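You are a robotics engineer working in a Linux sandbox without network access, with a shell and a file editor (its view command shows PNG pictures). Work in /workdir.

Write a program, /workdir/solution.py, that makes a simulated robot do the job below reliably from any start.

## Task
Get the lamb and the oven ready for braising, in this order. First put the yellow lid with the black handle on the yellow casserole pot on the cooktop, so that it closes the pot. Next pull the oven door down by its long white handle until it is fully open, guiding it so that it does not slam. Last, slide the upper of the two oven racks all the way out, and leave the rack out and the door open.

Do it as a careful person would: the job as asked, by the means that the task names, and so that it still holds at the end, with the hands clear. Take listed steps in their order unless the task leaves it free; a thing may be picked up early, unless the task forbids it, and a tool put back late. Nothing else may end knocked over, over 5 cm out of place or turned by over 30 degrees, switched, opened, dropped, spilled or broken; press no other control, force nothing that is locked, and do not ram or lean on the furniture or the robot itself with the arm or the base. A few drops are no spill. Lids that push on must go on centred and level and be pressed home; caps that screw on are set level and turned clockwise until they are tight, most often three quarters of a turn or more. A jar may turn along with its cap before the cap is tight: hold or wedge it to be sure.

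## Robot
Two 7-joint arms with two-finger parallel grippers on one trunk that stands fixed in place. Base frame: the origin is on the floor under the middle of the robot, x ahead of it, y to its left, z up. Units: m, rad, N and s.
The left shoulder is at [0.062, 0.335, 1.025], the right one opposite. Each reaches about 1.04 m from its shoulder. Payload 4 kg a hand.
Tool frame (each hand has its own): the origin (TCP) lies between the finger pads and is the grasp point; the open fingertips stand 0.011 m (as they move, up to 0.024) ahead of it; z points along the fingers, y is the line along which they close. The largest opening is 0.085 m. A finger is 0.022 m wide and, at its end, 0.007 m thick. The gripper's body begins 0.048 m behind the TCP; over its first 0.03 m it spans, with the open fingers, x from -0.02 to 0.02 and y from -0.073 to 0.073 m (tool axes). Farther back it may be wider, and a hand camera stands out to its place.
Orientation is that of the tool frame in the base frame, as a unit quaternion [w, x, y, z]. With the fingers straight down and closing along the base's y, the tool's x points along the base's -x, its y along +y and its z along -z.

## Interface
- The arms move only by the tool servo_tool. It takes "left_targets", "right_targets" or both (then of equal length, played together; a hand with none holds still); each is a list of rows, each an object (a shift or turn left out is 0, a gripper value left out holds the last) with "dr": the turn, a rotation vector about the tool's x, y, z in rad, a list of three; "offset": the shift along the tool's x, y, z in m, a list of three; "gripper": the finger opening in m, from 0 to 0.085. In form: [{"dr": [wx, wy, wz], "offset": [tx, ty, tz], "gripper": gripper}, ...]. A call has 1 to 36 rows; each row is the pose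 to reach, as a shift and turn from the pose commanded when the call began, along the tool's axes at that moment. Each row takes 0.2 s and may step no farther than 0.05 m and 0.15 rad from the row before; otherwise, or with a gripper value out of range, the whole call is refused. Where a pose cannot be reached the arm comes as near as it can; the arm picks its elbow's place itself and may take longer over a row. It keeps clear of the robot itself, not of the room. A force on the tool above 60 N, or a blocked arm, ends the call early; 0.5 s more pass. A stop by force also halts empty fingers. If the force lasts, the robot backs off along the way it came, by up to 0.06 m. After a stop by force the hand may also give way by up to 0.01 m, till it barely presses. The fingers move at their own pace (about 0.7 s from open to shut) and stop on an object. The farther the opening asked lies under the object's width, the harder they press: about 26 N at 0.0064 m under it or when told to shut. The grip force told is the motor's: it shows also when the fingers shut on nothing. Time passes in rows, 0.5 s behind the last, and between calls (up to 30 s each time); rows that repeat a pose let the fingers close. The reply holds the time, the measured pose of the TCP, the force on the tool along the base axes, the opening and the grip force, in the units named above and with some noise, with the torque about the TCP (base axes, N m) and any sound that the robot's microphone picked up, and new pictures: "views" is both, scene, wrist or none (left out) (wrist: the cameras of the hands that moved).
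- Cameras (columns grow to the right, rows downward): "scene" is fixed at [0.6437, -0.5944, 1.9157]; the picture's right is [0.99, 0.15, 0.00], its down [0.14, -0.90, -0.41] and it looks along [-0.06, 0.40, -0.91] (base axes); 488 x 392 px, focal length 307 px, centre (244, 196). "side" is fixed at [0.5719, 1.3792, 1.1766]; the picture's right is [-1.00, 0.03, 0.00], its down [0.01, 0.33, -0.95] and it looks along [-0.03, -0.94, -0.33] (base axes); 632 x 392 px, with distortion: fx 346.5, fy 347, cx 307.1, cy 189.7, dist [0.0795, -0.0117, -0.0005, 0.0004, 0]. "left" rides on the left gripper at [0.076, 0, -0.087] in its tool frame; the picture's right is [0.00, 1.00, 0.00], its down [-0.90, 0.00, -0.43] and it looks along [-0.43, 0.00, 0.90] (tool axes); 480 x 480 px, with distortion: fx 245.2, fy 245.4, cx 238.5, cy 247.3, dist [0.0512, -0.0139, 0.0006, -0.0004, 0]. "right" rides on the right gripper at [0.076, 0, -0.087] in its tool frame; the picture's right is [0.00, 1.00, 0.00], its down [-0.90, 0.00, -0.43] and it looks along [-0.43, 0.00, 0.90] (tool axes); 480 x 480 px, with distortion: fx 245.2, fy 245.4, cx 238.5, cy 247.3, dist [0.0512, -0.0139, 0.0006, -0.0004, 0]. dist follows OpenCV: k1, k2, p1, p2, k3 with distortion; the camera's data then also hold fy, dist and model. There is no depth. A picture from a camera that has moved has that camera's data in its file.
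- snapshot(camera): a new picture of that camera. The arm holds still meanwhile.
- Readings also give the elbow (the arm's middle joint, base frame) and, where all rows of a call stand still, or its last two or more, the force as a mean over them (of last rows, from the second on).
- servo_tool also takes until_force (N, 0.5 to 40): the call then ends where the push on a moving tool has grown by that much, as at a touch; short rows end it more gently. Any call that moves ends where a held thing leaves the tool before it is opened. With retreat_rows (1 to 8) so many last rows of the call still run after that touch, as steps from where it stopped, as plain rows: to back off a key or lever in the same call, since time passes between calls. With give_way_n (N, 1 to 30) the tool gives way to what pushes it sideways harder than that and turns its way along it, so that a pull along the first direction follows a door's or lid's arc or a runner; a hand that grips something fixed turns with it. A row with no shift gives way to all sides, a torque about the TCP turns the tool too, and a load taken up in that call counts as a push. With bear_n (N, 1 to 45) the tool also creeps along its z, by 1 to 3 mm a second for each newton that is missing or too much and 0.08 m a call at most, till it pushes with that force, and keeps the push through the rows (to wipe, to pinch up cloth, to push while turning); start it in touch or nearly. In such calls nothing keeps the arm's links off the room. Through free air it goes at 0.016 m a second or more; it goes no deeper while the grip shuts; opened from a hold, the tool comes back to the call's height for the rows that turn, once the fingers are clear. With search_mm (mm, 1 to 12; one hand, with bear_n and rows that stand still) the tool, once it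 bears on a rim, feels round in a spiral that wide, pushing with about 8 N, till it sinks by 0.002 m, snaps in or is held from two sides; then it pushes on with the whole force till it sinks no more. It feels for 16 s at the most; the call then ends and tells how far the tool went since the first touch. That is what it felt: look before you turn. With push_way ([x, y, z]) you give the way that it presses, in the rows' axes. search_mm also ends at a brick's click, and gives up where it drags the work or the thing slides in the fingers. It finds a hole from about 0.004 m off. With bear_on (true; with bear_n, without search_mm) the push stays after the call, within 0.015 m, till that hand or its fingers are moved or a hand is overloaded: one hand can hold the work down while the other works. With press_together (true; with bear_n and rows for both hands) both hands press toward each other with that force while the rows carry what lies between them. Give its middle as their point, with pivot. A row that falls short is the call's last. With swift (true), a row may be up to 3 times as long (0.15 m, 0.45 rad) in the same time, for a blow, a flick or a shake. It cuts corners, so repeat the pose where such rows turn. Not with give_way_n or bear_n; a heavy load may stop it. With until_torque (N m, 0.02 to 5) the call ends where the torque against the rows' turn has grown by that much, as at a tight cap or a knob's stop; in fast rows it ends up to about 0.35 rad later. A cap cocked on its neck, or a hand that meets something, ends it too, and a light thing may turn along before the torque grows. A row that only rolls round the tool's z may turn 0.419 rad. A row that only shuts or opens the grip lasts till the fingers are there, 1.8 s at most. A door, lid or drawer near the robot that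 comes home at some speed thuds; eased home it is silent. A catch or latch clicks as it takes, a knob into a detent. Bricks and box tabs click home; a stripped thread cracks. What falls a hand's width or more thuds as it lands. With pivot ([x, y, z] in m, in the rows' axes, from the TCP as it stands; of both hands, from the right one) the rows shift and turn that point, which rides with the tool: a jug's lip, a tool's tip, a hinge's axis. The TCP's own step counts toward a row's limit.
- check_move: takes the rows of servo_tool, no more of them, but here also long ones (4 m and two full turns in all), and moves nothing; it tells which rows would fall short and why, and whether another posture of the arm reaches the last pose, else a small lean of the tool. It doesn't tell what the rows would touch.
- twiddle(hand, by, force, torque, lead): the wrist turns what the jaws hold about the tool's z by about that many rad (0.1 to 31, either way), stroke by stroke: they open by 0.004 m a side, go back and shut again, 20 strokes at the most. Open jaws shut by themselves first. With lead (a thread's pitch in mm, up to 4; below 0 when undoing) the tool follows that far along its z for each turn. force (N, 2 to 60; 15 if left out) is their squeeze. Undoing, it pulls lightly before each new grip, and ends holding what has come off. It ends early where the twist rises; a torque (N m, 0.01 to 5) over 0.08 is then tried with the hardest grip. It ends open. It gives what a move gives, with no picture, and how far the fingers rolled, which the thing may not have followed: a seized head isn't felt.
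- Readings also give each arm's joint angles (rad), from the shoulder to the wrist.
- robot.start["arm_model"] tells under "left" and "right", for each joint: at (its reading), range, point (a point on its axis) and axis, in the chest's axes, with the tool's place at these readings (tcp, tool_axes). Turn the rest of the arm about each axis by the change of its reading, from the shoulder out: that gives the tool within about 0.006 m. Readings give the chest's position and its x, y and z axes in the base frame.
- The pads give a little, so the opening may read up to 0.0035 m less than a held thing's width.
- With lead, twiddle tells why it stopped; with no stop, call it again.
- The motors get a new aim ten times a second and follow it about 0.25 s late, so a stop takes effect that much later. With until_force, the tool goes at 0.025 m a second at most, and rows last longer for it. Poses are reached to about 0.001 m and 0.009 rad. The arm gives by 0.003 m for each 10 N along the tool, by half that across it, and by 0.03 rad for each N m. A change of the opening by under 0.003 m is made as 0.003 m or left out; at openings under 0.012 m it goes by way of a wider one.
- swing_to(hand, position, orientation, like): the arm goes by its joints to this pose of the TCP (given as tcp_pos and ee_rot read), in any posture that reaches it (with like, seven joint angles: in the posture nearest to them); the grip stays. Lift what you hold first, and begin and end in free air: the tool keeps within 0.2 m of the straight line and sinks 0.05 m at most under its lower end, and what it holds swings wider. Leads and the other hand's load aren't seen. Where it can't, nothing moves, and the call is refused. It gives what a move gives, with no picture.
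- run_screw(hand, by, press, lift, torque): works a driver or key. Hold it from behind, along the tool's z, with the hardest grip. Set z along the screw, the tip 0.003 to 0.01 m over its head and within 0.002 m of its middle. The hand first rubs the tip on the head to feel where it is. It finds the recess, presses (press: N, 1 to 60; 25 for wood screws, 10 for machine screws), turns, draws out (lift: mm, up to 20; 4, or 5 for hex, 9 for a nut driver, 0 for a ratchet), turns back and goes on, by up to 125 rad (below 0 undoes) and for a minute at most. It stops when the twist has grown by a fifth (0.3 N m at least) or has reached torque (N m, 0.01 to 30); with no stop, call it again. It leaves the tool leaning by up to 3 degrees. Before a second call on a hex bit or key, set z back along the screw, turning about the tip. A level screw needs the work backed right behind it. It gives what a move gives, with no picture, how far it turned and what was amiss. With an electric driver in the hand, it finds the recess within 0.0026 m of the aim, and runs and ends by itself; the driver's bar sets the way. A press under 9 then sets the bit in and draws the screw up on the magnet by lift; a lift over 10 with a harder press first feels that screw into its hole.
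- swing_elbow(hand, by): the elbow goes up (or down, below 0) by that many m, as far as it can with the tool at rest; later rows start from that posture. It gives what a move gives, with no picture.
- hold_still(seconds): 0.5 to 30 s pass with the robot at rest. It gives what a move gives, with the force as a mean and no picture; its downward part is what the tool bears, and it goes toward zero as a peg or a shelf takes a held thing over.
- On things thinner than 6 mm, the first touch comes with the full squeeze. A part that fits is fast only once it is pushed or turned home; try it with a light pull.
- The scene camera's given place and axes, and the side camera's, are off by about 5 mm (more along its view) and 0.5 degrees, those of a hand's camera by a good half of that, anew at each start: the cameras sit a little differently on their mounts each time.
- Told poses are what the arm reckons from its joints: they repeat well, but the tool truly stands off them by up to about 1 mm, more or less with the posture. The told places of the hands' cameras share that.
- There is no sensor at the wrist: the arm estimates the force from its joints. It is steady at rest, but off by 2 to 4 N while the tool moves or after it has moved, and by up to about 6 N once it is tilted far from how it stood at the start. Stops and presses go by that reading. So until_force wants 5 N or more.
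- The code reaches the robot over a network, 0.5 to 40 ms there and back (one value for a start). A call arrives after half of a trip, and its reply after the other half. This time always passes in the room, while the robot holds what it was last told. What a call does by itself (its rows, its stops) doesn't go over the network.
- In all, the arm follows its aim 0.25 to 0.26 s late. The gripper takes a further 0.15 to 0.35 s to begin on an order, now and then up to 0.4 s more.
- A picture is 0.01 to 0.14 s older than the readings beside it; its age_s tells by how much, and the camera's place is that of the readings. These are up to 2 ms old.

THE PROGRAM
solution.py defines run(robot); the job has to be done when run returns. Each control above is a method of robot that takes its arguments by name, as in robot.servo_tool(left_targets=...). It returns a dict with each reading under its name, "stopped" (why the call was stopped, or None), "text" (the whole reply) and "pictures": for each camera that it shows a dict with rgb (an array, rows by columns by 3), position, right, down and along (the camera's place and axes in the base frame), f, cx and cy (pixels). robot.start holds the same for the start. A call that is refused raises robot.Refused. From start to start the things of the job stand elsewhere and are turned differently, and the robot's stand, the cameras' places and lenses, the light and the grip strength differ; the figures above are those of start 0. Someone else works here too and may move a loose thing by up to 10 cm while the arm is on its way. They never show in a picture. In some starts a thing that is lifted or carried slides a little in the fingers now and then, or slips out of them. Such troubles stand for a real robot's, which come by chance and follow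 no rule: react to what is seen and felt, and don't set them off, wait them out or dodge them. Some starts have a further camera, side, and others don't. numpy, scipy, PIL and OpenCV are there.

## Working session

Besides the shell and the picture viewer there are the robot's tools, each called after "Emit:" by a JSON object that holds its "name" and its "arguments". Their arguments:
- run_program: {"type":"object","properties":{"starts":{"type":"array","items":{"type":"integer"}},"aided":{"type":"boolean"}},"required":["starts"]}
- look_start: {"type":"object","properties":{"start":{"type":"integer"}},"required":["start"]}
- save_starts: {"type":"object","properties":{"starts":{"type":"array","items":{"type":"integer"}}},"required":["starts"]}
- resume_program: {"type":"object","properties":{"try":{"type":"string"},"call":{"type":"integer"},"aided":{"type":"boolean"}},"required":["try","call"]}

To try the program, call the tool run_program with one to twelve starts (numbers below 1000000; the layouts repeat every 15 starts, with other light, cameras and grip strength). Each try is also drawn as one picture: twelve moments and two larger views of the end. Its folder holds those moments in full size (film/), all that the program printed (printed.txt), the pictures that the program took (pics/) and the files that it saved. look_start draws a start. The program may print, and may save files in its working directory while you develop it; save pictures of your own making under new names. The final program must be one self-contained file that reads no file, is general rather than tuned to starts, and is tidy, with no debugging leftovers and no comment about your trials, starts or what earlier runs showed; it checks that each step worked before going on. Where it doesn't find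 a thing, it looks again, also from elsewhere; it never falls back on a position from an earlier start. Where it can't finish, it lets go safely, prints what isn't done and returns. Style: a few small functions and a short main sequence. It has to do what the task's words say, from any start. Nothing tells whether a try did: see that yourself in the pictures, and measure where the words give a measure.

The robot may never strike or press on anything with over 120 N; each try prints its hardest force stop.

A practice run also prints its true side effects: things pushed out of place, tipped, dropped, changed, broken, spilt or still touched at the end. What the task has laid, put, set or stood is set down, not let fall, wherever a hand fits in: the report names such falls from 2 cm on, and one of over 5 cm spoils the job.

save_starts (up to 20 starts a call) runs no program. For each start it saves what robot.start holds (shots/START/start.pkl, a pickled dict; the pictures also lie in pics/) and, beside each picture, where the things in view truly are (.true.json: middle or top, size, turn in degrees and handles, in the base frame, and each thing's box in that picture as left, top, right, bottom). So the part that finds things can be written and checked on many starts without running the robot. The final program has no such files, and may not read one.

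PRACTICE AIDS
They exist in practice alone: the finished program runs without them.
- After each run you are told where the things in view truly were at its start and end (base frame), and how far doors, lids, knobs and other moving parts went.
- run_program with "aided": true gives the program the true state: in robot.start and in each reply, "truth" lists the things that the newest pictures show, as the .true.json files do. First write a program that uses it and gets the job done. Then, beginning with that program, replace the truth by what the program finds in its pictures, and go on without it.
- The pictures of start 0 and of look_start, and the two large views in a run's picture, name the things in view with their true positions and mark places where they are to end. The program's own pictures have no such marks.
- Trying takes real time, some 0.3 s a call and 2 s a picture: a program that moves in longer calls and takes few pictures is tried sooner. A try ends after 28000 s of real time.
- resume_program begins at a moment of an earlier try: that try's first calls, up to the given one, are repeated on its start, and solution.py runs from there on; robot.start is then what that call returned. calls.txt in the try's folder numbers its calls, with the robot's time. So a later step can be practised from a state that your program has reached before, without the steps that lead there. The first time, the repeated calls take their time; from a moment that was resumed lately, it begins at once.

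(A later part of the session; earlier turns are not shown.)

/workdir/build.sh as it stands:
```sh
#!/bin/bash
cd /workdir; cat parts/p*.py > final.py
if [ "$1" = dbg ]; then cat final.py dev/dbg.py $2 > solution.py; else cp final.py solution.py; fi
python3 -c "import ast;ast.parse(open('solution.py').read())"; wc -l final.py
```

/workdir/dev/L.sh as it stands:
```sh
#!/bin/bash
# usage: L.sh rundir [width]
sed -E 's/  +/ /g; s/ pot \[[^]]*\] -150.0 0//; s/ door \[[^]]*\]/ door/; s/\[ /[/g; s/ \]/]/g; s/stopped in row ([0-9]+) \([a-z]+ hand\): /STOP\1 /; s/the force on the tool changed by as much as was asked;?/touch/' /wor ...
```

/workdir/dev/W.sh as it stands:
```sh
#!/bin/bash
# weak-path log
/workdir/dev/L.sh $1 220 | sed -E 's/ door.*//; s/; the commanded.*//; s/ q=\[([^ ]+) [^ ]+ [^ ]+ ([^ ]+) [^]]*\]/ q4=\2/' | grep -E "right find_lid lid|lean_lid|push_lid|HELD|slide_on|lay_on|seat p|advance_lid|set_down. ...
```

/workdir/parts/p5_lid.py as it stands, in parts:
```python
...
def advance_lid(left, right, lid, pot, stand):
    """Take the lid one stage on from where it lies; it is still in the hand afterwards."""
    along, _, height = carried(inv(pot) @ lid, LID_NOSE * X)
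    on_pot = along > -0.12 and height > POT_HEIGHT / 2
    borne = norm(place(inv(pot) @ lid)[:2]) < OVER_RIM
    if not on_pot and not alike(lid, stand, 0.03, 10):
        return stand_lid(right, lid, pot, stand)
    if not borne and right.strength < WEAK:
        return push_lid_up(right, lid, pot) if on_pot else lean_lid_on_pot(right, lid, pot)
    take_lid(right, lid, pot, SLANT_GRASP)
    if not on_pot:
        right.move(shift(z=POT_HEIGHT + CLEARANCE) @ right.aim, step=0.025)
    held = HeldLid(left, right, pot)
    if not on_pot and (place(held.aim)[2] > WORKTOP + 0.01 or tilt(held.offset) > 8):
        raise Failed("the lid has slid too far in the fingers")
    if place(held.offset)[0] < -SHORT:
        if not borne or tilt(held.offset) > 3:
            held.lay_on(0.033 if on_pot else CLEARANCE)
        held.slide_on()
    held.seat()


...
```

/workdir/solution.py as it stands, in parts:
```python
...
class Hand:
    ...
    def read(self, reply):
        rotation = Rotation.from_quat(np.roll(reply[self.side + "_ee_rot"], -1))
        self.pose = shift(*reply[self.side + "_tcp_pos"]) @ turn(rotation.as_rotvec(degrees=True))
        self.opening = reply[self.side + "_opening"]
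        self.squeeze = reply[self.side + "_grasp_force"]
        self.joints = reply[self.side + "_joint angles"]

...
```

```bash
cd /workdir; cat parts/p6_oven*; cat dev/dbg.py; cat dev/S.py
```

```text
# ---------------------------------------------------------------- the door
# Rows: door angle, the tool's pitch, swivel and roll, the opening, how far past the bar the
# fingertips reach, and the steps taken to get there. The bar is pinched up to 58 degrees. From
# there on the door sinks by its own weight, and the hand turns so that the bar rests on the
# fingers, as low as the arm can go.

PINCHED = [(0, 45, 0, 0, 0.023, 0.021, 0), (30, 60, 0, 0, 0.023, 0.021, 20), (58, 74, 0, 0, 0.023, 0.021, 19)]
CRADLED = [PINCHED[-1], (58, 74, 0, 0, 0.033, 0.019, 3), (58, 74, 12, 25, 0.05, 0.019, 6),
           (58, 72, 22, 45, 0.07, 0.019, 5), (58, 70, 30, 60, 0.085, 0.019, 5), (58, 66, 30, 90, 0.085, 0.019, 6),
           (62, 60, 0, 90, 0.085, 0.017, 8), (70, 50, 0, 90, 0.02, 0.017, 8), (78, 44, 0, 90, 0.02, 0.015, 8),
           (82, 40, 0, 90, 0.02, 0.015, 6)]
DOOR_POSTURE = [0.2, 1.07, 0.0, 1.5, -1.9, 0.5, -2.4]


def door_at(oven, angle):
    return oven @ shift(z=HINGE_HEIGHT) @ turn(-angle * X)


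def fingertip(opening):
    """How far the fingertips stand ahead of the TCP."""
    return np.sqrt(0.05715 ** 2 - (opening / 2 - 0.005) ** 2) - 0.033


def on_handle(oven, angle, pitch, swivel, roll, opening, depth):
    """The tool with its lower finger against the door's bar."""
    twist = turn(swivel * Y) @ turn(roll * Z)
    tip = carried(twist, lattice([-0.011, 0.011], [opening / 2, opening / 2 + 0.007], [fingertip(opening)]))
    bar = door_at(oven, angle) @ shift(*HANDLE) @ turn((angle - pitch) * X) @ turn(180 * Y)
    return bar @ shift(0.03, HANDLE_WIDTH / 2 - tip[:, 1].min(), depth - tip[::2, 2].mean()) @ twist


def between(rows):
    return [key for a, b in zip(rows, rows[1:]) for key in np.linspace(a[:6], b[:6], b[6] + 1)[1:]]


def door_angle(oven, pose, point):
    """How far the door stands open if that point of it is at the pose."""
    _, out, up = place(inv(door_at(oven, 0)) @ pose)
    return np.degrees(np.arctan2(out, up) - np.arctan2(point[1], point[2]))


def back_off(hand):
    """Let go of a bar and draw the hand straight back from it."""
    with suppress(Failed):
        hand.release(np.clip(hand.opening, 0.05, 0.085))
        hand.move(hand.aim @ shift(z=-0.08), step=0.02)


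def pull_door(left, oven, angle):
    keys = [PINCHED[0][:6], *between(PINCHED)]
    path = [on_handle(oven, *key) for key in keys if key[0] >= angle - 0.75]
    left.swing(path[0] @ shift(z=-0.25), DOOR_POSTURE)
    left.move(path[0] @ shift(z=-0.06), opening=0.05)
    if left.move(path[0], step=0.02, until_force=12):
        raise Failed("the hand met something on its way to the door's handle")
    left.pinch(HANDLE_WIDTH)
    left.follow([(pose, None) for pose in path[1:]])
    if not left.holds(HANDLE_WIDTH):
        raise Failed("the door's handle left the fingers")
    left.follow([(on_handle(oven, *key), key[4]) for key in between(CRADLED)])
    left.move(shift(*0.07 * oven[:3, 1] + 0.014 * Z) @ left.aim, step=0.003)


def ease_door_home(left, oven):
    """The handle is now out of reach under the door: press its edge down to the stop; return the angle felt."""
    def tool(angle, point):
        pose = on_handle(oven, *CRADLED[-1][:6])
        pose[:3, 3] = carried(door_at(oven, angle), point)
        return pose @ shift(z=-fingertip(0.02))

    left.move(tool(76, DOOR_EDGE + 0.09 * Z), tool(76, DOOR_EDGE), opening=0.02)
    touched = left.move(tool(84, DOOR_EDGE), tool(92, DOOR_EDGE), step=0.005, until_force=10)
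    angle = door_angle(oven, left.pose @ shift(z=fingertip(0.02)), DOOR_EDGE)
    left.move(shift(z=0.15) @ left.aim)
    return angle if touched else 0


def open_door(left, oven):
    """Open the door; return the oven's pose, which is measured anew if the handle was missed."""
    angle = 0
    left.move(before_oven(oven, 0, 0.38, 1.15, 58))
    for _ in range(4):
        try:
            if angle < DOOR_SINKS:
                pull_door(left, oven, angle)
            angle = ease_door_home(left, oven)
            if abs(angle - DOOR_OPEN) < 2.5:
                return oven
        except Failed as trouble:
            print(f"Starting over with the door: {trouble}")
            angle = door_angle(oven, left.pose, HANDLE)
            back_off(left)
            if angle < 6:
                left.move(left.aim @ shift(z=-0.17))
                oven, angle = find_oven(left), 0
    raise Failed("the door did not come fully open")


# ---------------------------------------------------------------- the rack

def at_rack(oven, out, height, angle=90):
    """The tool pointing into the oven, its fingers one over the other."""
    return before_oven(oven, -0.1, out, height, angle) @ turn(90 * Z)


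def find_upper_rack(left, oven, front):
    """The height of the upper of the bright bars that two views both put at the front of the cavity."""
    heights, across = np.arange(0.3, 0.73, 0.001), np.linspace(-0.25, -0.05, 40)
    points = carried(oven, lattice(across, [front], heights)).reshape(len(across), -1, 3)
    bars = np.inf
    for height in (0.68, 0.58):
        left.move(at_rack(oven, front + 0.33, height, 73), opening=0.085)
        view = left.look()
        bright = view.shade(view.pixels(points), -DARK)
        ridge = np.median(bright - np.maximum(np.roll(bright, 12, 1), np.roll(bright, -12, 1)), axis=0)
        bars = np.minimum(bars, gaussian_filter1d(ridge, 2))
    found = heights[(bars == maximum_filter(bars, 60)) & (bars > max(0.3 * bars.max(), 5))]
    if len(found) == 0 or found[-1] < heights.mean():
        raise Failed("the upper rack was not found")
    return found[-1]


def pull_rack(left, oven):
    """Draw the upper rack out by its front bar till the hand feels its stop."""
    front, all_out = RACK_FRONT, RACK_FRONT + RACK_TRAVEL
    for _ in range(4):
        at_stop = False
        try:
            height = find_upper_rack(left, oven, front)
            left.move(at_rack(oven, front + 0.07, height), opening=0.05)
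            if left.move(at_rack(oven, front, height), step=0.02, until_force=12):
                raise Failed("the hand met something on its way to the rack")
            left.pinch(RACK_BAR)
            at_stop = left.move(at_rack(oven, all_out + 0.03, height), step=0.005, until_force=20)
            left.move(left.aim @ shift(z=-0.003))  # the hand gives way a little at a stop
        except Failed as trouble:
            print(f"Starting over with the rack: {trouble}")
        if left.holds(RACK_BAR):
            front = place(inv(oven) @ left.pose)[1]
        back_off(left)
        if at_stop and front > all_out - 0.01:
            return
    raise Failed("the rack did not come all the way out")


# ---------------------------------------------------------------- the job

def run(robot):
    left, right = Hand(robot, "left"), Hand(robot, "right")
    to_do = ["lid on the pot", "oven door open", "upper rack out"]
    try:
        oven = find_oven(left)
        close_pot(left, right, oven)
        to_do.pop(0)
        oven = open_door(left, oven)
        to_do.pop(0)
        pull_rack(left, oven)
        to_do.pop(0)
        left.move(shift(z=0.2) @ left.aim)
        print("Done: the pot is closed, the door is open and the upper rack is out.")
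    except Failed as trouble:
        print(f"Stopped: {trouble}. Not done: {', '.join(to_do) or 'nothing'}.")

# ---- development logging only
import pickle as _pk, inspect as _in
np.set_printoptions(precision=4,suppress=True,linewidth=220)
_SH=[]; _LOG=open('log.txt','w')
def _log(*a): print(*a,file=_LOG,flush=True)
def _who(): return next((f'{f.function}' for f in _in.stack(0)[2:] if f.function not in ('move','follow','call','look','_call','_look','pinch','release','swing','best_of','<genexpr>','_fit','search','locate','_best','watch','__init__','_hl')),'')
_oc=Hand.call
def _call(self,control,**a):
    try: reply=control(**a)
    except self.robot.Refused as r:
        _log('REFUSED',_who(),r); raise Failed(f"refused {r}") from None
    self.read(reply); s=self.side
    _log(f"{reply['time_s']:6.1f} {s[0]} {_who():22s} p={place(self.pose)} F={np.array(reply[s+'_contact_force'])} op={self.opening} q={np.round(self.joints,2)}",'g%.0f'%reply[s+'_grasp_force'],(reply['stopped'] or '')[:90],*[l[:100] for l in reply['text'].split('\n') if l.startswith(('sound',s+' hand'))])
    return reply['stopped']
Hand.call=_call
def _look(self,camera=None):
    camera=camera or self.side; r=self.robot.snapshot(camera=camera); tr=r.get('truth'); tr=tr['things'] if isinstance(tr,dict) else tr
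    _SH.append(dict(tag=_who(),cam=camera,pic=r['pictures'][camera],truth=tr,pose=self.pose)); _pk.dump(_SH,open('shots.pkl','wb'))
    _log('   LOOK',len(_SH)-1,camera,_who(),*[f"{t['name'][-4:]} {t['centre']} {t.get('yaw','')} {t.get('tilt','')} {t.get('now','')}" for t in tr or [] if t['name'] in ('casserole lid','casserole pot','oven door','upper oven rack')])
    p=dict(r['pictures'][camera])
    if camera==self.side: p['position']=p['position']+self.camera_error*np.array(p['along'])
    _SH[-1]['err']=self.camera_error
    return View(p,camera!='scene')
Hand.look=_look
_nm={id(LID):'lid',id(POT):'pot',id(OVEN):'oven'}
def best_of(view, model, guesses, others, least, play=None):
    R=sorted((fit(view, model, guess, others, play) for guess in guesses),key=lambda r:-r[1])
    if R: _log('      ',_nm[id(model)],place(R[0][0]),'%.1f %.1f'%(heading(R[0][0]),tilt(R[0][0])),np.round([r[1] for r in R],2),least)
    return R[0][0] if R and R[0][1]>=least else None

_ohl=HeldLid.look
def _hl(self):
    _ohl(self); _log('      HELD off',np.round(1000*(place(self.offset)-POT_HEIGHT*Z),1),np.round(spin(self.offset),1),'aim-pot',np.round(1000*(place(self.aim)-place(self.pot)),1),'aimz %.1f'%(1000*(place(self.aim)[2]-WORKTOP)))
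HeldLid.look=_hl

_ocl=closes
def closes(lid,pot):
    off=inv(over_pot(pot, above=-FLANGE, twist=0)) @ lid; r=_ocl(lid,pot)
    if norm(place(off))<0.03: _log('      CLOSES',r,np.round(1000*place(off),1),np.round(spin(off),1))
    return r
exec(open('/workdir/dev/T.py').read())
import re
for d in sorted(sum((glob.glob('/workdir/runs/'+p) for p in sys.argv[1:]),[]),key=lambda d:(d.split('_')[0],int(d.split('start')[-1]))):
    log=open(d+'/log.txt').read().split('\n'); out=[]; tr=''
    for l in log:
        m=re.match(r'\s*([\d.]+) (\w) (\w+)\s+p=\[([^\]]*)\] F=\[([^\]]*)\] op=([\d.]+) q=\[([^\]]*)\](.*)',l)
        if m:
            p,F,q=(np.array(m[k].split(),float) for k in (4,5,7))
            if m[3] in('slide_on','seat','lay_lid_on_rim') and p[0]>0.83: out.append('%s z%.1f F%.0f/%.0f q%.2f'%(m[3][:2],(p[2]-1.09)*1000,norm(F[:2]),F[2],q[3]))
            if re.search('sound|reach|limit|blocked|left the',m[8]): out.append('!!'+m[3]+m[8][:70].replace('stopped in row','').replace('(right hand): the held thing',''))
        m=re.search(r'LOOK.* lid \[([^\]]*)\] (\S+) (\S+) .*pot \[([^\]]*)\]',l)
        if m:
            e=carried(turn(-30*Z),np.array(m[1].split(','),float)-np.array(m[4].split(','),float))*1000-[0,0,92]; tr='%.0f,%.0f,%.0f,t%s'%(*e,m[3])
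        m=re.search(r'HELD off \[([^\]]*)\] \[([^\]]*)\].*aimz (\S+)',l)
        if m: out.append('[%s ~ %.0f,%.0f,%.0f,t%.0f a%s]'%(tr,*np.array(m[1].split(),float),float(m[2].split()[1]),m[3]))
    print(d.split('/')[-1],' '.join(out)[:900])
```

```bash
cd /workdir; python3 - <<'E'
p='parts/p5_lid.py'; s=open(p).read()
a='"""Take the lid one stage on from where it lies; it is still in the hand afterwards."""'
assert a in s
s=s.replace(a,'"""Take the lid one stage on from where it lies; it may still be in the hand afterwards."""')
open(p,'w').write(s)
E
./build.sh dbg; grep -c "may still be in the hand" solution.py
```

```text
796 final.py
1
```

Emit:
{"name": "run_program", "arguments": {"starts": [25,26,27,28,29,31,33,35,36,37], "aided": true}}

```text
start 25: the program ran to its end; ended at 174 s after 78 calls; force stops 0; side effects: none; picture: runs/049_start25/film.png
truly, at the start (base frame, m): casserole lid middle [0.434, -0.378, 0.952], turned 116.0 degrees; casserole pot middle [0.922, -0.38, 0.97], turned -150.0 degrees; oven door middle [0.834, 0.057, 0.516], turned to -0.0 degrees (shut 0.0, open 88.0); front right burner knob middle [0.597, -0.144, 0.848], turned to 0.0 degrees (shut 0.0, open 190.0)
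truly, at the end (base frame, m): casserole lid middle [0.922, -0.382, 1.058], turned -150.0 degrees; casserole pot middle [0.922, -0.38, 0.97], turned -150.0 degrees; oven door middle [0.628, 0.262, 0.263], turned to 88.0 degrees (shut 0.0, open 88.0); upper oven rack middle [0.84, 0.051, 0.596], slid to 0.27 (shut 0.0, open 0.27); back right burner knob middle [0.667, -0.073, 0.848], turned to 0.0 degrees (shut 0.0, open 190.0); oven dial middle [0.816, 0.075, 0.848], turned to 0.0 degrees (shut 0.0, open 240.0); front right burner knob middle [0.597, -0.144, 0.848], turned to 0.0 degrees (shut 0.0, open 190.0); pink cutting board middle [0.636, -0.707, 0.922], turned -135.0 degrees; back left burner knob middle [0.964, 0.224, 0.848], turned to 0.0 degrees (shut 0.0, open 190.0)
truly, parts that move: oven door turns from 0 (shut) to 88 (open) degrees: -0 at the start, -0 to 88 on the way, 88 at the end; front right burner knob turns from 0 (shut) to 190 (open) degrees: 0 at the start, 0 to 0 on the way, 0 at the end; oven dial turns from 0 (shut) to 240 (open) degrees: 0 at the start, 0 to 0 on the way, 0 at the end; back right burner knob turns from 0 (shut) to 190 (open) degrees: 0 at the start, 0 to 0 on the way, 0 at the end; back left burner knob turns from 0 (shut) to 190 (open) degrees: 0 at the start, 0 to 0 on the way, 0 at the end; front left burner knob turns from 0 (shut) to 190 (open) degrees: 0 at the start, 0 to 0 on the way, 0 at the end; top kitchen unit drawer slides from 0 (shut) to 635 (open) mm: 0 at the start, 0 to 0 on the way, 0 at the end; second kitchen unit drawer slides from 0 (shut) to 635 (open) mm: 0 at the start, 0 to 0 on the way, 0 at the end
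Done: the pot is closed, the door is open and the upper rack is out.

start 26: the program ran to its end; ended at 169 s after 78 calls; force stops 0; side effects: none; picture: runs/049_start26/film.png
truly, at the start (base frame, m): casserole lid middle [0.458, -0.363, 0.952], turned -66.0 degrees; casserole pot middle [0.958, -0.344, 0.97], turned -150.0 degrees; oven door middle [0.869, 0.092, 0.516], turned to -0.0 degrees (shut 0.0, open 88.0); front right burner knob middle [0.632, -0.108, 0.848], turned to 0.0 degrees (shut 0.0, open 190.0)
truly, at the end (base frame, m): casserole lid middle [0.957, -0.346, 1.058], turned 30.0 degrees; casserole pot middle [0.958, -0.344, 0.97], turned -150.0 degrees; oven door middle [0.663, 0.298, 0.263], turned to 88.0 degrees (shut 0.0, open 88.0); upper oven rack middle [0.875, 0.087, 0.596], slid to 0.27 (shut 0.0, open 0.27); oven dial middle [0.851, 0.111, 0.848], turned to 0.0 degrees (shut 0.0, open 240.0); back right burner knob middle [0.703, -0.038, 0.848], turned to 0.0 degrees (shut 0.0, open 190.0); front right burner knob middle [0.632, -0.108, 0.848], turned to 0.0 degrees (shut 0.0, open 190.0); pink cutting board middle [0.672, -0.672, 0.922], turned -135.0 degrees; back left burner knob middle [1.0, 0.259, 0.848], turned to 0.0 degrees (shut 0.0, open 190.0)
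truly, parts that move: oven door turns from 0 (shut) to 88 (open) degrees: -0 at the start, -0 to 88 on the way, 88 at the end; front right burner knob turns from 0 (shut) to 190 (open) degrees: 0 at the start, 0 to 0 on the way, 0 at the end; oven dial turns from 0 (shut) to 240 (open) degrees: 0 at the start, 0 to 0 on the way, 0 at the end; back left burner knob turns from 0 (shut) to 190 (open) degrees: 0 at the start, 0 to 0 on the way, 0 at the end; back right burner knob turns from 0 (shut) to 190 (open) degrees: 0 at the start, 0 to 0 on the way, 0 at the end; front left burner knob turns from 0 (shut) to 190 (open) degrees: 0 at the start, 0 to 0 on the way, 0 at the end; top kitchen unit drawer slides from 0 (shut) to 635 (open) mm: 0 at the start, 0 to 0 on the way, 0 at the end; second kitchen unit drawer slides from 0 (shut) to 635 (open) mm: 0 at the start, 0 to 0 on the way, 0 at the end
Done: the pot is closed, the door is open and the upper rack is out.

start 27: the program ran to its end; ended at 168 s after 78 calls; force stops 0; side effects: none; picture: runs/049_start27/film.png
truly, at the start (base frame, m): casserole lid middle [0.443, -0.431, 0.952], turned 135.0 degrees; casserole pot middle [0.958, -0.345, 0.97], turned -150.0 degrees; oven door middle [0.869, 0.092, 0.516], turned to -0.0 degrees (shut 0.0, open 88.0); front right burner knob middle [0.632, -0.109, 0.848], turned to 0.0 degrees (shut 0.0, open 190.0)
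truly, at the end (base frame, m): casserole lid middle [0.957, -0.345, 1.058], turned -150.0 degrees; casserole pot middle [0.958, -0.345, 0.97], turned -150.0 degrees; oven door middle [0.663, 0.298, 0.263], turned to 88.0 degrees (shut 0.0, open 88.0); upper oven rack middle [0.875, 0.087, 0.596], slid to 0.27 (shut 0.0, open 0.27); oven dial middle [0.851, 0.111, 0.848], turned to 0.0 degrees (shut 0.0, open 240.0); back right burner knob middle [0.703, -0.038, 0.848], turned to 0.0 degrees (shut 0.0, open 190.0); front right burner knob middle [0.632, -0.109, 0.848], turned to 0.0 degrees (shut 0.0, open 190.0); pink cutting board middle [0.672, -0.672, 0.922], turned -135.0 degrees; back left burner knob middle [1.0, 0.259, 0.848], turned to 0.0 degrees (shut 0.0, open 190.0)
truly, parts that move: oven door turns from 0 (shut) to 88 (open) degrees: -0 at the start, -0 to 88 on the way, 88 at the end; front right burner knob turns from 0 (shut) to 190 (open) degrees: 0 at the start, 0 to 0 on the way, 0 at the end; oven dial turns from 0 (shut) to 240 (open) degrees: 0 at the start, 0 to 0 on the way, 0 at the end; back left burner knob turns from 0 (shut) to 190 (open) degrees: 0 at the start, 0 to 0 on the way, 0 at the end; back right burner knob turns from 0 (shut) to 190 (open) degrees: 0 at the start, 0 to 0 on the way, 0 at the end; front left burner knob turns from 0 (shut) to 190 (open) degrees: 0 at the start, 0 to 0 on the way, 0 at the end; top kitchen unit drawer slides from 0 (shut) to 635 (open) mm: 0 at the start, 0 to 0 on the way, 0 at the end; second kitchen unit drawer slides from 0 (shut) to 635 (open) mm: 0 at the start, 0 to 0 on the way, 0 at the end
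Done: the pot is closed, the door is open and the upper rack is out.

start 28: the program ran to its end; ended at 169 s after 82 calls; force stops 0; side effects: none; picture: runs/049_start28/film.png
truly, at the start (base frame, m): casserole lid middle [0.561, -0.337, 0.952], turned -138.0 degrees; casserole pot middle [0.958, -0.344, 0.97], turned -150.0 degrees; oven door middle [0.869, 0.092, 0.516], turned to -0.0 degrees (shut 0.0, open 88.0); front right burner knob middle [0.632, -0.108, 0.848], turned to 0.0 degrees (shut 0.0, open 190.0)
truly, at the end (base frame, m): casserole lid middle [0.956, -0.343, 1.058], turned -150.0 degrees; casserole pot middle [0.958, -0.344, 0.97], turned -150.0 degrees; oven door middle [0.663, 0.298, 0.263], turned to 88.0 degrees (shut 0.0, open 88.0); upper oven rack middle [0.875, 0.087, 0.596], slid to 0.27 (shut 0.0, open 0.27); oven dial middle [0.851, 0.111, 0.848], turned to 0.0 degrees (shut 0.0, open 240.0); back right burner knob middle [0.703, -0.038, 0.848], turned to 0.0 degrees (shut 0.0, open 190.0); front right burner knob middle [0.632, -0.108, 0.848], turned to 0.0 degrees (shut 0.0, open 190.0); pink cutting board middle [0.672, -0.672, 0.922], turned -135.0 degrees; back left burner knob middle [1.0, 0.259, 0.848], turned to 0.0 degrees (shut 0.0, open 190.0)
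truly, parts that move: oven door turns from 0 (shut) to 88 (open) degrees: -0 at the start, -0 to 88 on the way, 88 at the end; front right burner knob turns from 0 (shut) to 190 (open) degrees: 0 at the start, 0 to 0 on the way, 0 at the end; oven dial turns from 0 (shut) to 240 (open) degrees: 0 at the start, 0 to 0 on the way, 0 at the end; back right burner knob turns from 0 (shut) to 190 (open) degrees: 0 at the start, 0 to 0 on the way, 0 at the end; back left burner knob turns from 0 (shut) to 190 (open) degrees: 0 at the start, 0 to 0 on the way, 0 at the end; front left burner knob turns from 0 (shut) to 190 (open) degrees: 0 at the start, 0 to 0 on the way, 0 at the end; top kitchen unit drawer slides from 0 (shut) to 635 (open) mm: 0 at the start, 0 to 0 on the way, 0 at the end; second kitchen unit drawer slides from 0 (shut) to 635 (open) mm: 0 at the start, 0 to 0 on the way, 0 at the end
Done: the pot is closed, the door is open and the upper rack is out.

start 29: the program ran to its end; ended at 211 s after 115 calls; force stops 0; side effects: none; picture: runs/049_start29/film.png
truly, at the start (base frame, m): casserole lid middle [0.491, -0.386, 0.952], turned -120.0 degrees; casserole pot middle [0.922, -0.38, 0.97], turned -150.0 degrees; oven door middle [0.834, 0.057, 0.516], turned to -0.0 degrees (shut 0.0, open 88.0); front right burner knob middle [0.597, -0.144, 0.848], turned to 0.0 degrees (shut 0.0, open 190.0)
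truly, at the end (base frame, m): casserole lid middle [0.92, -0.377, 1.058], turned -150.0 degrees; casserole pot middle [0.92, -0.378, 0.97], turned -150.0 degrees; oven door middle [0.628, 0.263, 0.263], turned to 88.0 degrees (shut 0.0, open 88.0); upper oven rack middle [0.841, 0.05, 0.596], slid to 0.2683 (shut 0.0, open 0.27); oven dial middle [0.816, 0.075, 0.848], turned to 0.0 degrees (shut 0.0, open 240.0); back right burner knob middle [0.667, -0.073, 0.848], turned to 0.0 degrees (shut 0.0, open 190.0); front right burner knob middle [0.597, -0.144, 0.848], turned to 0.0 degrees (shut 0.0, open 190.0); pink cutting board middle [0.637, -0.707, 0.922], turned -135.0 degrees; back left burner knob middle [0.964, 0.224, 0.848], turned to 0.0 degrees (shut 0.0, open 190.0)
truly, parts that move: oven door turns from 0 (shut) to 88 (open) degrees: -0 at the start, -0 to 88 on the way, 88 at the end; front right burner knob turns from 0 (shut) to 190 (open) degrees: 0 at the start, 0 to 0 on the way, 0 at the end; oven dial turns from 0 (shut) to 240 (open) degrees: 0 at the start, 0 to 0 on the way, 0 at the end; back right burner knob turns from 0 (shut) to 190 (open) degrees: 0 at the start, 0 to 0 on the way, 0 at the end; back left burner knob turns from 0 (shut) to 190 (open) degrees: 0 at the start, 0 to 0 on the way, 0 at the end; front left burner knob turns from 0 (shut) to 190 (open) degrees: 0 at the start, 0 to 0 on the way, 0 at the end; top kitchen unit drawer slides from 0 (shut) to 635 (open) mm: 0 at the start, 0 to 0 on the way, 0 at the end; second kitchen unit drawer slides from 0 (shut) to 635 (open) mm: 0 at the start, 0 to 0 on the way, 0 at the end
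Done: the pot is closed, the door is open and the upper rack is out.

start 31: the program ran to its end; ended at 163 s after 81 calls; force stops 0; side effects: none; picture: runs/049_start31/film.png
truly, at the start (base frame, m): casserole lid middle [0.302, -0.441, 0.952], turned 33.0 degrees; casserole pot middle [0.958, -0.345, 0.97], turned -150.0 degrees; oven door middle [0.869, 0.092, 0.516], turned to -0.0 degrees (shut 0.0, open 88.0); front right burner knob middle [0.632, -0.109, 0.848], turned to 0.0 degrees (shut 0.0, open 190.0)
truly, at the end (base frame, m): casserole lid middle [0.957, -0.344, 1.058], turned 30.0 degrees; casserole pot middle [0.958, -0.343, 0.97], turned -150.0 degrees; oven door middle [0.663, 0.298, 0.263], turned to 88.0 degrees (shut 0.0, open 88.0); upper oven rack middle [0.875, 0.087, 0.596], slid to 0.27 (shut 0.0, open 0.27); oven dial middle [0.851, 0.111, 0.848], turned to 0.0 degrees (shut 0.0, open 240.0); back right burner knob middle [0.703, -0.038, 0.848], turned to 0.0 degrees (shut 0.0, open 190.0); front right burner knob middle [0.632, -0.109, 0.848], turned to 0.0 degrees (shut 0.0, open 190.0); pink cutting board middle [0.672, -0.672, 0.922], turned -135.0 degrees; back left burner knob middle [1.0, 0.259, 0.848], turned to 0.0 degrees (shut 0.0, open 190.0)
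truly, parts that move: oven door turns from 0 (shut) to 88 (open) degrees: -0 at the start, -0 to 88 on the way, 88 at the end; front right burner knob turns from 0 (shut) to 190 (open) degrees: 0 at the start, 0 to 0 on the way, 0 at the end; oven dial turns from 0 (shut) to 240 (open) degrees: 0 at the start, 0 to 0 on the way, 0 at the end; back left burner knob turns from 0 (shut) to 190 (open) degrees: 0 at the start, 0 to 0 on the way, 0 at the end; back right burner knob turns from 0 (shut) to 190 (open) degrees: 0 at the start, 0 to 0 on the way, 0 at the end; front left burner knob turns from 0 (shut) to 190 (open) degrees: 0 at the start, 0 to 0 on the way, 0 at the end; top kitchen unit drawer slides from 0 (shut) to 635 (open) mm: 0 at the start, 0 to 0 on the way, 0 at the end; second kitchen unit drawer slides from 0 (shut) to 635 (open) mm: 0 at the start, 0 to 0 on the way, 0 at the end
Done: the pot is closed, the door is open and the upper rack is out.

start 33: the program ran to its end; ended at 161 s after 76 calls; force stops 0; side effects: none; picture: runs/049_start33/film.png
truly, at the start (base frame, m): casserole lid middle [0.488, -0.479, 0.952], turned -161.0 degrees; casserole pot middle [0.922, -0.38, 0.97], turned -150.0 degrees; oven door middle [0.834, 0.057, 0.516], turned to -0.0 degrees (shut 0.0, open 88.0); front right burner knob middle [0.597, -0.144, 0.848], turned to 0.0 degrees (shut 0.0, open 190.0)
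truly, at the end (base frame, m): casserole lid middle [0.921, -0.379, 1.058], turned -150.0 degrees; casserole pot middle [0.922, -0.38, 0.97], turned -150.0 degrees; oven door middle [0.628, 0.263, 0.263], turned to 88.0 degrees (shut 0.0, open 88.0); upper oven rack middle [0.84, 0.051, 0.596], slid to 0.27 (shut 0.0, open 0.27); back right burner knob middle [0.667, -0.073, 0.848], turned to 0.0 degrees (shut 0.0, open 190.0); oven dial middle [0.816, 0.075, 0.848], turned to 0.0 degrees (shut 0.0, open 240.0); front right burner knob middle [0.597, -0.144, 0.848], turned to 0.0 degrees (shut 0.0, open 190.0); pink cutting board middle [0.637, -0.707, 0.922], turned -135.0 degrees; back left burner knob middle [0.964, 0.224, 0.848], turned to 0.0 degrees (shut 0.0, open 190.0)
truly, parts that move: oven door turns from 0 (shut) to 88 (open) degrees: -0 at the start, -0 to 88 on the way, 88 at the end; front right burner knob turns from 0 (shut) to 190 (open) degrees: 0 at the start, 0 to 0 on the way, 0 at the end; oven dial turns from 0 (shut) to 240 (open) degrees: 0 at the start, 0 to 0 on the way, 0 at the end; back right burner knob turns from 0 (shut) to 190 (open) degrees: 0 at the start, 0 to 0 on the way, 0 at the end; back left burner knob turns from 0 (shut) to 190 (open) degrees: 0 at the start, 0 to 0 on the way, 0 at the end; top kitchen unit drawer slides from 0 (shut) to 635 (open) mm: 0 at the start, 0 to 0 on the way, 0 at the end; second kitchen unit drawer slides from 0 (shut) to 635 (open) mm: 0 at the start, 0 to 0 on the way, 0 at the end; front left burner knob turns from 0 (shut) to 190 (open) degrees: 0 at the start, 0 to 0 on the way, 0 at the end
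Done: the pot is closed, the door is open and the upper rack is out.

start 35: the program ran to its end; ended at 14 s after 11 calls; force stops 0; side effects: none; picture: runs/049_start35/film.png
truly, at the start (base frame, m): casserole lid middle [0.454, -0.287, 0.952], turned 55.0 degrees; casserole pot middle [0.922, -0.38, 0.97], turned -150.0 degrees; oven door middle [0.834, 0.057, 0.516], turned to -0.0 degrees (shut 0.0, open 88.0); front right burner knob middle [0.597, -0.144, 0.848], turned to 0.0 degrees (shut 0.0, open 190.0)
truly, at the end (base frame, m): casserole lid middle [0.454, -0.287, 0.952], turned 55.0 degrees; casserole pot middle [0.922, -0.38, 0.97], turned -150.0 degrees; oven door middle [0.834, 0.057, 0.516], turned to -0.0 degrees (shut 0.0, open 88.0); back left burner knob middle [0.964, 0.224, 0.848], turned to 0.0 degrees (shut 0.0, open 190.0); oven dial middle [0.816, 0.075, 0.848], turned to 0.0 degrees (shut 0.0, open 240.0); front left burner knob middle [1.035, 0.295, 0.848], turned to 0.0 degrees (shut 0.0, open 190.0); front right burner knob middle [0.597, -0.144, 0.848], turned to 0.0 degrees (shut 0.0, open 190.0)
truly, parts that move: oven door turns from 0 (shut) to 88 (open) degrees: -0 at the start, -0 to -0 on the way, -0 at the end; front right burner knob turns from 0 (shut) to 190 (open) degrees: 0 at the start, 0 to 0 on the way, 0 at the end; oven dial turns from 0 (shut) to 240 (open) degrees: 0 at the start, 0 to 0 on the way, 0 at the end; back left burner knob turns from 0 (shut) to 190 (open) degrees: 0 at the start, 0 to 0 on the way, 0 at the end; back right burner knob turns from 0 (shut) to 190 (open) degrees: 0 at the start, 0 to 0 on the way, 0 at the end; front left burner knob turns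 from 0 (shut) to 190 (open) degrees: 0 at the start, 0 to 0 on the way, 0 at the end
Stopped: the pot was not found. Not done: lid on the pot, oven door open, upper rack out.

start 36: the program ran to its end; ended at 160 s after 76 calls; force stops 0; side effects: none; picture: runs/049_start36/film.png
truly, at the start (base frame, m): casserole lid middle [0.52, -0.262, 0.952], turned -73.0 degrees; casserole pot middle [0.958, -0.345, 0.97], turned -150.0 degrees; oven door middle [0.869, 0.092, 0.516], turned to -0.0 degrees (shut 0.0, open 88.0); front right burner knob middle [0.632, -0.109, 0.848], turned to 0.0 degrees (shut 0.0, open 190.0)
truly, at the end (base frame, m): casserole lid middle [0.957, -0.345, 1.058], turned -151.0 degrees; casserole pot middle [0.958, -0.345, 0.97], turned -150.0 degrees; oven door middle [0.663, 0.298, 0.263], turned to 88.0 degrees (shut 0.0, open 88.0); upper oven rack middle [0.875, 0.087, 0.596], slid to 0.27 (shut 0.0, open 0.27); oven dial middle [0.851, 0.111, 0.848], turned to 0.0 degrees (shut 0.0, open 240.0); back right burner knob middle [0.703, -0.038, 0.848], turned to 0.0 degrees (shut 0.0, open 190.0); front right burner knob middle [0.632, -0.109, 0.848], turned to 0.0 degrees (shut 0.0, open 190.0); pink cutting board middle [0.672, -0.672, 0.922], turned -135.0 degrees; back left burner knob middle [1.0, 0.259, 0.848], turned to 0.0 degrees (shut 0.0, open 190.0)
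truly, parts that move: oven door turns from 0 (shut) to 88 (open) degrees: -0 at the start, -0 to 88 on the way, 88 at the end; front right burner knob turns from 0 (shut) to 190 (open) degrees: 0 at the start, 0 to 0 on the way, 0 at the end; oven dial turns from 0 (shut) to 240 (open) degrees: 0 at the start, 0 to 0 on the way, 0 at the end; back right burner knob turns from 0 (shut) to 190 (open) degrees: 0 at the start, 0 to 0 on the way, 0 at the end; back left burner knob turns from 0 (shut) to 190 (open) degrees: 0 at the start, 0 to 0 on the way, 0 at the end; front left burner knob turns from 0 (shut) to 190 (open) degrees: 0 at the start, 0 to 0 on the way, 0 at the end; top kitchen unit drawer slides from 0 (shut) to 635 (open) mm: 0 at the start, 0 to 0 on the way, 0 at the end; second kitchen unit drawer slides from 0 (shut) to 635 (open) mm: 0 at the start, 0 to 0 on the way, 0 at the end
Done: the pot is closed, the door is open and the upper rack is out.

start 37: the program ran to its end; ended at 308 s after 171 calls; force stops 0; side effects: none; picture: runs/049_start37/film.png
truly, at the start (base frame, m): casserole lid middle [0.425, -0.368, 0.952], turned 48.0 degrees; casserole pot middle [0.958, -0.345, 0.97], turned -150.0 degrees; oven door middle [0.869, 0.092, 0.516], turned to -0.0 degrees (shut 0.0, open 88.0); front right burner knob middle [0.632, -0.109, 0.848], turned to 0.0 degrees (shut 0.0, open 190.0)
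truly, at the end (base frame, m): casserole lid middle [0.956, -0.345, 1.058], turned 30.0 degrees; casserole pot middle [0.958, -0.345, 0.97], turned -150.0 degrees; oven door middle [0.663, 0.298, 0.263], turned to 88.0 degrees (shut 0.0, open 88.0); upper oven rack middle [0.875, 0.087, 0.596], slid to 0.27 (shut 0.0, open 0.27); oven dial middle [0.851, 0.111, 0.848], turned to 0.0 degrees (shut 0.0, open 240.0); back right burner knob middle [0.703, -0.038, 0.848], turned to 0.0 degrees (shut 0.0, open 190.0); front right burner knob middle [0.632, -0.109, 0.848], turned to 0.0 degrees (shut 0.0, open 190.0); pink cutting board middle [0.672, -0.672, 0.922], turned -135.0 degrees; back left burner knob middle [1.0, 0.259, 0.848], turned to 0.0 degrees (shut 0.0, open 190.0)
truly, parts that move: oven door turns from 0 (shut) to 88 (open) degrees: -0 at the start, -0 to 88 on the way, 88 at the end; front right burner knob turns from 0 (shut) to 190 (open) degrees: 0 at the start, 0 to 0 on the way, 0 at the end; oven dial turns from 0 (shut) to 240 (open) degrees: 0 at the start, 0 to 0 on the way, 0 at the end; back left burner knob turns from 0 (shut) to 190 (open) degrees: 0 at the start, 0 to 0 on the way, 0 at the end; back right burner knob turns from 0 (shut) to 190 (open) degrees: 0 at the start, 0 to 0 on the way, 0 at the end; front left burner knob turns from 0 (shut) to 190 (open) degrees: 0 at the start, 0 to 0 on the way, 0 at the end; top kitchen unit drawer slides from 0 (shut) to 635 (open) mm: 0 at the start, 0 to 0 on the way, 0 at the end; second kitchen unit drawer slides from 0 (shut) to 635 (open) mm: 0 at the start, 0 to 0 on the way, 0 at the end
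Starting over with the lid: stopped in row 7 (right hand): the held thing left the tool; the commanded pose is now the measured one
Starting over with the lid: the lid has slid too far in the fingers
Starting over with the lid: the lid has slid too far in the fingers
Starting over with the lid: the lid has slid too far in the fingers
Starting over with the lid: the lid has slid too far in the fingers
Starting over with the lid: the lid has slid too far in the fingers
Done: the pot is closed, the door is open and the upper rack is out.
```

```bash
cd /workdir; cut -c1-230 runs/049_start35/log.txt; ls runs/049_start35/pics; echo; dev/W.sh 049_start37 2>/dev/null | cut -c1-170 | head -150
```

```text
   4.7 l find_oven              p=[0.5501 0.3305 1.1704] F=[-2.  -2.2  1.2] op=0.0853 q=[-0.09  0.01  0.3   1.78 -0.82  0.94  1.27] g0 
   LOOK 0 left find_oven  lid [0.454, -0.287, 0.952] 55.0 0   pot [0.922, -0.38, 0.97] -150.0 0  door [0.834, 0.057, 0.516]   -0.0
       oven [ 0.8362  0.0611 -0.0005] 44.8 0.5 [1.   0.46 0.41 0.17] 0.65
   6.7 l find_oven              p=[0.561  0.3362 0.9455] F=[-0.9 -2.1  1. ] op=0.0853 q=[-0.67  0.56 -0.16  2.09 -1.45  0.9   2.55] g0 
   LOOK 1 left find_oven  lid [0.454, -0.287, 0.952] 55.0 0   pot [0.922, -0.38, 0.97] -150.0 0  door [0.834, 0.057, 0.516]   -0.0
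       oven [0.8285 0.0663 0.0073] 44.9 0.2 [0.99 0.6  0.4  0.34] 0.65
   8.5 l find_oven              p=[0.5614 0.336  1.1655] F=[-0.5 -0.7  0.3] op=0.0853 q=[-0.64  0.18 -0.11  1.75 -1.08  1.17  1.76] g0 
  10.6 l find_pot               p=[0.7451 0.1493 1.1491] F=[ 0.7 -1.2  1. ] op=0.0853 q=[-0.27  0.52 -0.33  1.56 -1.49  0.65  1.95] g0 
   LOOK 2 left find_pot  lid [0.454, -0.287, 0.952] 55.0 0   pot [0.922, -0.38, 0.97] -150.0 0  door [0.834, 0.057, 0.516]   -0.0
       pot [ 0.9276 -0.3918  0.9218] 20.0 0.3 [0.54 0.49 0.39 0.37] 0.65
  12.0 l find_pot               p=[0.6395 0.0438 1.1979] F=[-1.7 -1.4  1.2] op=0.0853 q=[-0.13  0.26 -0.42  1.78 -1.68  0.44  1.96] g0 
   LOOK 3 left find_pot  lid [0.454, -0.287, 0.952] 55.0 0   pot [0.922, -0.38, 0.97] -150.0 0  door [0.834, 0.057, 0.516]   -0.0
       pot [ 0.926  -0.385   0.9217] 28.2 0.2 [0.65 0.48 0.45 0.32] 0.65
  14.3 l find_pot               p=[0.8517 0.2559 1.0999] F=[-0.3 -1.   2.3] op=0.0853 q=[-0.33  0.83 -0.21  1.12 -1.3   0.86  1.79] g0 
   LOOK 4 left find_pot  lid [0.454, -0.287, 0.952] 55.0 0   pot [0.922, -0.38, 0.97] -150.0 0  door [0.834, 0.057, 0.516]   -0.0
       pot [ 0.9313 -0.4001  0.9195] 16.8 0.4 [0.48 0.42 0.38 0.33] 0.65
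000_left.json
000_left.png
000_right.json
000_right.png
000_scene.json
000_scene.png
000_side.json
000_side.png
002_left.json
002_left.png
005_left.json
005_left.png
008_left.json
008_left.png
011_left.json
011_left.png
013_left.json
013_left.png

 LOOK 3 right find_lid lid [0.425, -0.368, 0.952] 48.0 0
 34.2 r set_down p=[0.5904 -0.4109 0.9835] F=[0.2 1.3 -13.3] op=0.0216 q4=1.26 g29 STOP8 touch the 
 LOOK 7 right find_lid lid [0.59, -0.412, 0.952] 18.0 0
 51.6 r advance_lid p=[0.5726 -0.4202 1.1329] F=[0.8 2. 1.3] op=0.0 q4=2.02 g21 STOP7 the held thing left the tool
 LOOK 11 right find_lid lid [0.598, -0.416, 0.952] 17.0 0
 72.3 r advance_lid p=[0.5815 -0.4232 1.1487] F=[-1.1 4.1 -14.2] op=0.022 q4=1.96 g29 
 LOOK 15 left advance_lid lid [0.604, -0.417, 1.119] 16.0 11
 HELD off [-336.7 111.3 57.3] [-2.1 -10.1 -13.6] aim-pot [4.6 -0.9 0.4] aimz 2.3
 75.5 r set_down p=[0.5816 -0.4232 1.0076] F=[1.3 3. -12.7] op=0.022 q4=2.22 g29 
 77.6 r set_down p=[0.5812 -0.4234 0.9876] F=[1.4 3.7 -8.3] op=0.022 q4=2.26 g29 STOP8 touch the 
 LOOK 16 right find_lid lid [0.598, -0.418, 0.952] 16.0 0
 96.8 r advance_lid p=[0.5804 -0.427 1.1458] F=[1. 2.6 -14.5] op=0.022 q4=1.96 g29 
 LOOK 20 left advance_lid lid [0.603, -0.421, 1.115] 16.0 10
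 HELD off [-339.4 111.7 54.2] [-1.9 -9.5 -13.8] aim-pot [4.7 -1. 0.5] aimz 2.2
 99.3 r set_down p=[0.5821 -0.4271 1.0062] F=[1.1 4.7 -11.2] op=0.022 q4=2.22 g29 
 101.4 r set_down p=[0.5811 -0.4276 0.9864] F=[0.9 4.2 -5.6] op=0.022 q4=2.26 g29 STOP8 touch the 
 LOOK 21 right find_lid lid [0.598, -0.422, 0.952] 16.0 0
 121.5 r advance_lid p=[0.582 -0.4304 1.15] F=[-0.8 2.1 -14.2] op=0.022 q4=1.95 g29 
 LOOK 25 left advance_lid lid [0.604, -0.424, 1.119] 16.0 9
 HELD off [-342.2 102.3 57.7] [-1.8 -8.3 -13.9] aim-pot [4. -1. 0.9] aimz 2.7
 123.9 r set_down p=[0.5817 -0.4312 1.0092] F=[0.6 2.5 -13.6] op=0.022 q4=2.21 g28 
 126.3 r set_down p=[0.5813 -0.4315 0.982] F=[1.9 2.7 -5.8] op=0.022 q4=2.26 g29 STOP9 touch the 
 LOOK 26 right find_lid lid [0.6, -0.426, 0.952] 15.0 0
 146.1 r advance_lid p=[0.5833 -0.4344 1.1505] F=[0.7 3.1 -14.1] op=0.022 q4=1.95 g29 
 LOOK 30 left advance_lid lid [0.605, -0.429, 1.119] 15.0 10
 HELD off [-342.9 96.9 57.4] [-2.2 -9.7 -14.3] aim-pot [5.1 -0.3 2.] aimz 3.8
 148.6 r set_down p=[0.5834 -0.435 1.009] F=[-0.4 2. -14.3] op=0.022 q4=2.21 g29 
 151.0 r set_down p=[0.5832 -0.4355 0.9827] F=[3.7 1.8 -6.7] op=0.022 q4=2.26 g28 STOP9 touch the 
 LOOK 31 right find_lid lid [0.6, -0.431, 0.952] 15.0 0
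 170.0 r advance_lid p=[0.5837 -0.4379 1.148] F=[1.1 2.2 -15.7] op=0.022 q4=1.95 g29 
 LOOK 35 left advance_lid lid [0.606, -0.432, 1.117] 15.0 11
 HELD off [-343.3 96.5 55.3] [-1.9 -10.2 -14.9] aim-pot [5.5 -0.1 1.6] aimz 3.5
 173.2 r set_down p=[0.5843 -0.4373 1.0079] F=[0.6 2.1 -12.9] op=0.022 q4=2.2 g28 
 175.4 r set_down p=[0.5836 -0.4374 0.9848] F=[2.7 1.4 -5.2] op=0.022 q4=2.24 g29 STOP8 touch the 
 LOOK 36 right find_lid lid [0.601, -0.433, 0.952] 15.0 0
 195.2 r advance_lid p=[0.5827 -0.4404 1.1474] F=[-0.1 2.2 -13.8] op=0.022 q4=1.95 g29 
 LOOK 40 left advance_lid lid [0.605, -0.435, 1.117] 15.0 8
 HELD off [-345.2 98.4 56.] [-1.8 -7.8 -15.7] aim-pot [3.6 -1. 0.] aimz 1.7
 198.4 r lay_on p=[0.7775 -0.4474 1.153] F=[0.3 3.4 -13.8] op=0.022 q4=1.33 g28 
 LOOK 41 left lay_on lid [0.8, -0.44, 1.123] 20.0 9
 HELD off [-179. -7. 61.2] [-1.8 -8.8 -9.5] aim-pot [3.7 0.6 0.6] aimz 2.4
 200.6 r lay_on p=[0.8192 -0.4185 1.1016] F=[0.6 2.8 -12.5] op=0.022 q4=1.32 g28 
 203.7 r slide_on p=[0.9153 -0.3657 1.0926] F=[-3.5 2.6 -7.3] op=0.022 q4=0.96 g28 
 LOOK 42 left slide_on lid [0.934, -0.359, 1.062] 19.0 0
 HELD off [-28. -0.4 1.8] [-0.7 -0.1 -10.3] aim-pot [2.3 1.6 0.9] aimz 0.6
 204.9 r slide_on p=[0.9296 -0.3577 1.0929] F=[-2.1 1.6 -5.5] op=0.022 q4=0.89 g29 
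 207.0 r seat p=[0.9403 -0.3557 1.0916] F=[-1.6 2.3 -5.1] op=0.022 q4=0.64 g29 
 HELD off [-0.9 -3.1 0.3] [-1.4 -0.1 -0.8] aim-pot [0.7 3.7 2.] aimz 1.2
 210.6 r seat p=[0.9413 -0.3545 1.0898] F=[4.2 1.1 -3.6] op=0.022 q4=0.6 g29 
 212.3 r set_down p=[0.9401 -0.354 1.0892] F=[3.6 1.3 -3.4] op=0.022 q4=0.66 g29 STOP6 touch the 
 LOOK 44 right find_lid lid [0.956, -0.345, 1.058] 30.0 0
 CLOSES True [-0.7 -1.9 0.6] [-0.9 -0. -0.5]
 276.5 l ease_door_home p=[0.4512 0.4597 0.3199] F=[-0.2 0.2 0.8] op=0.0204 q4=1.28 g0 STOP25 touch the 
 302.3 l pull_rack p=[0.6417 0.1756 0.5956] F=[4.7 -1.4 -1.6] op=0.008 q4=1.4 g29 STOP23 touch the 
```

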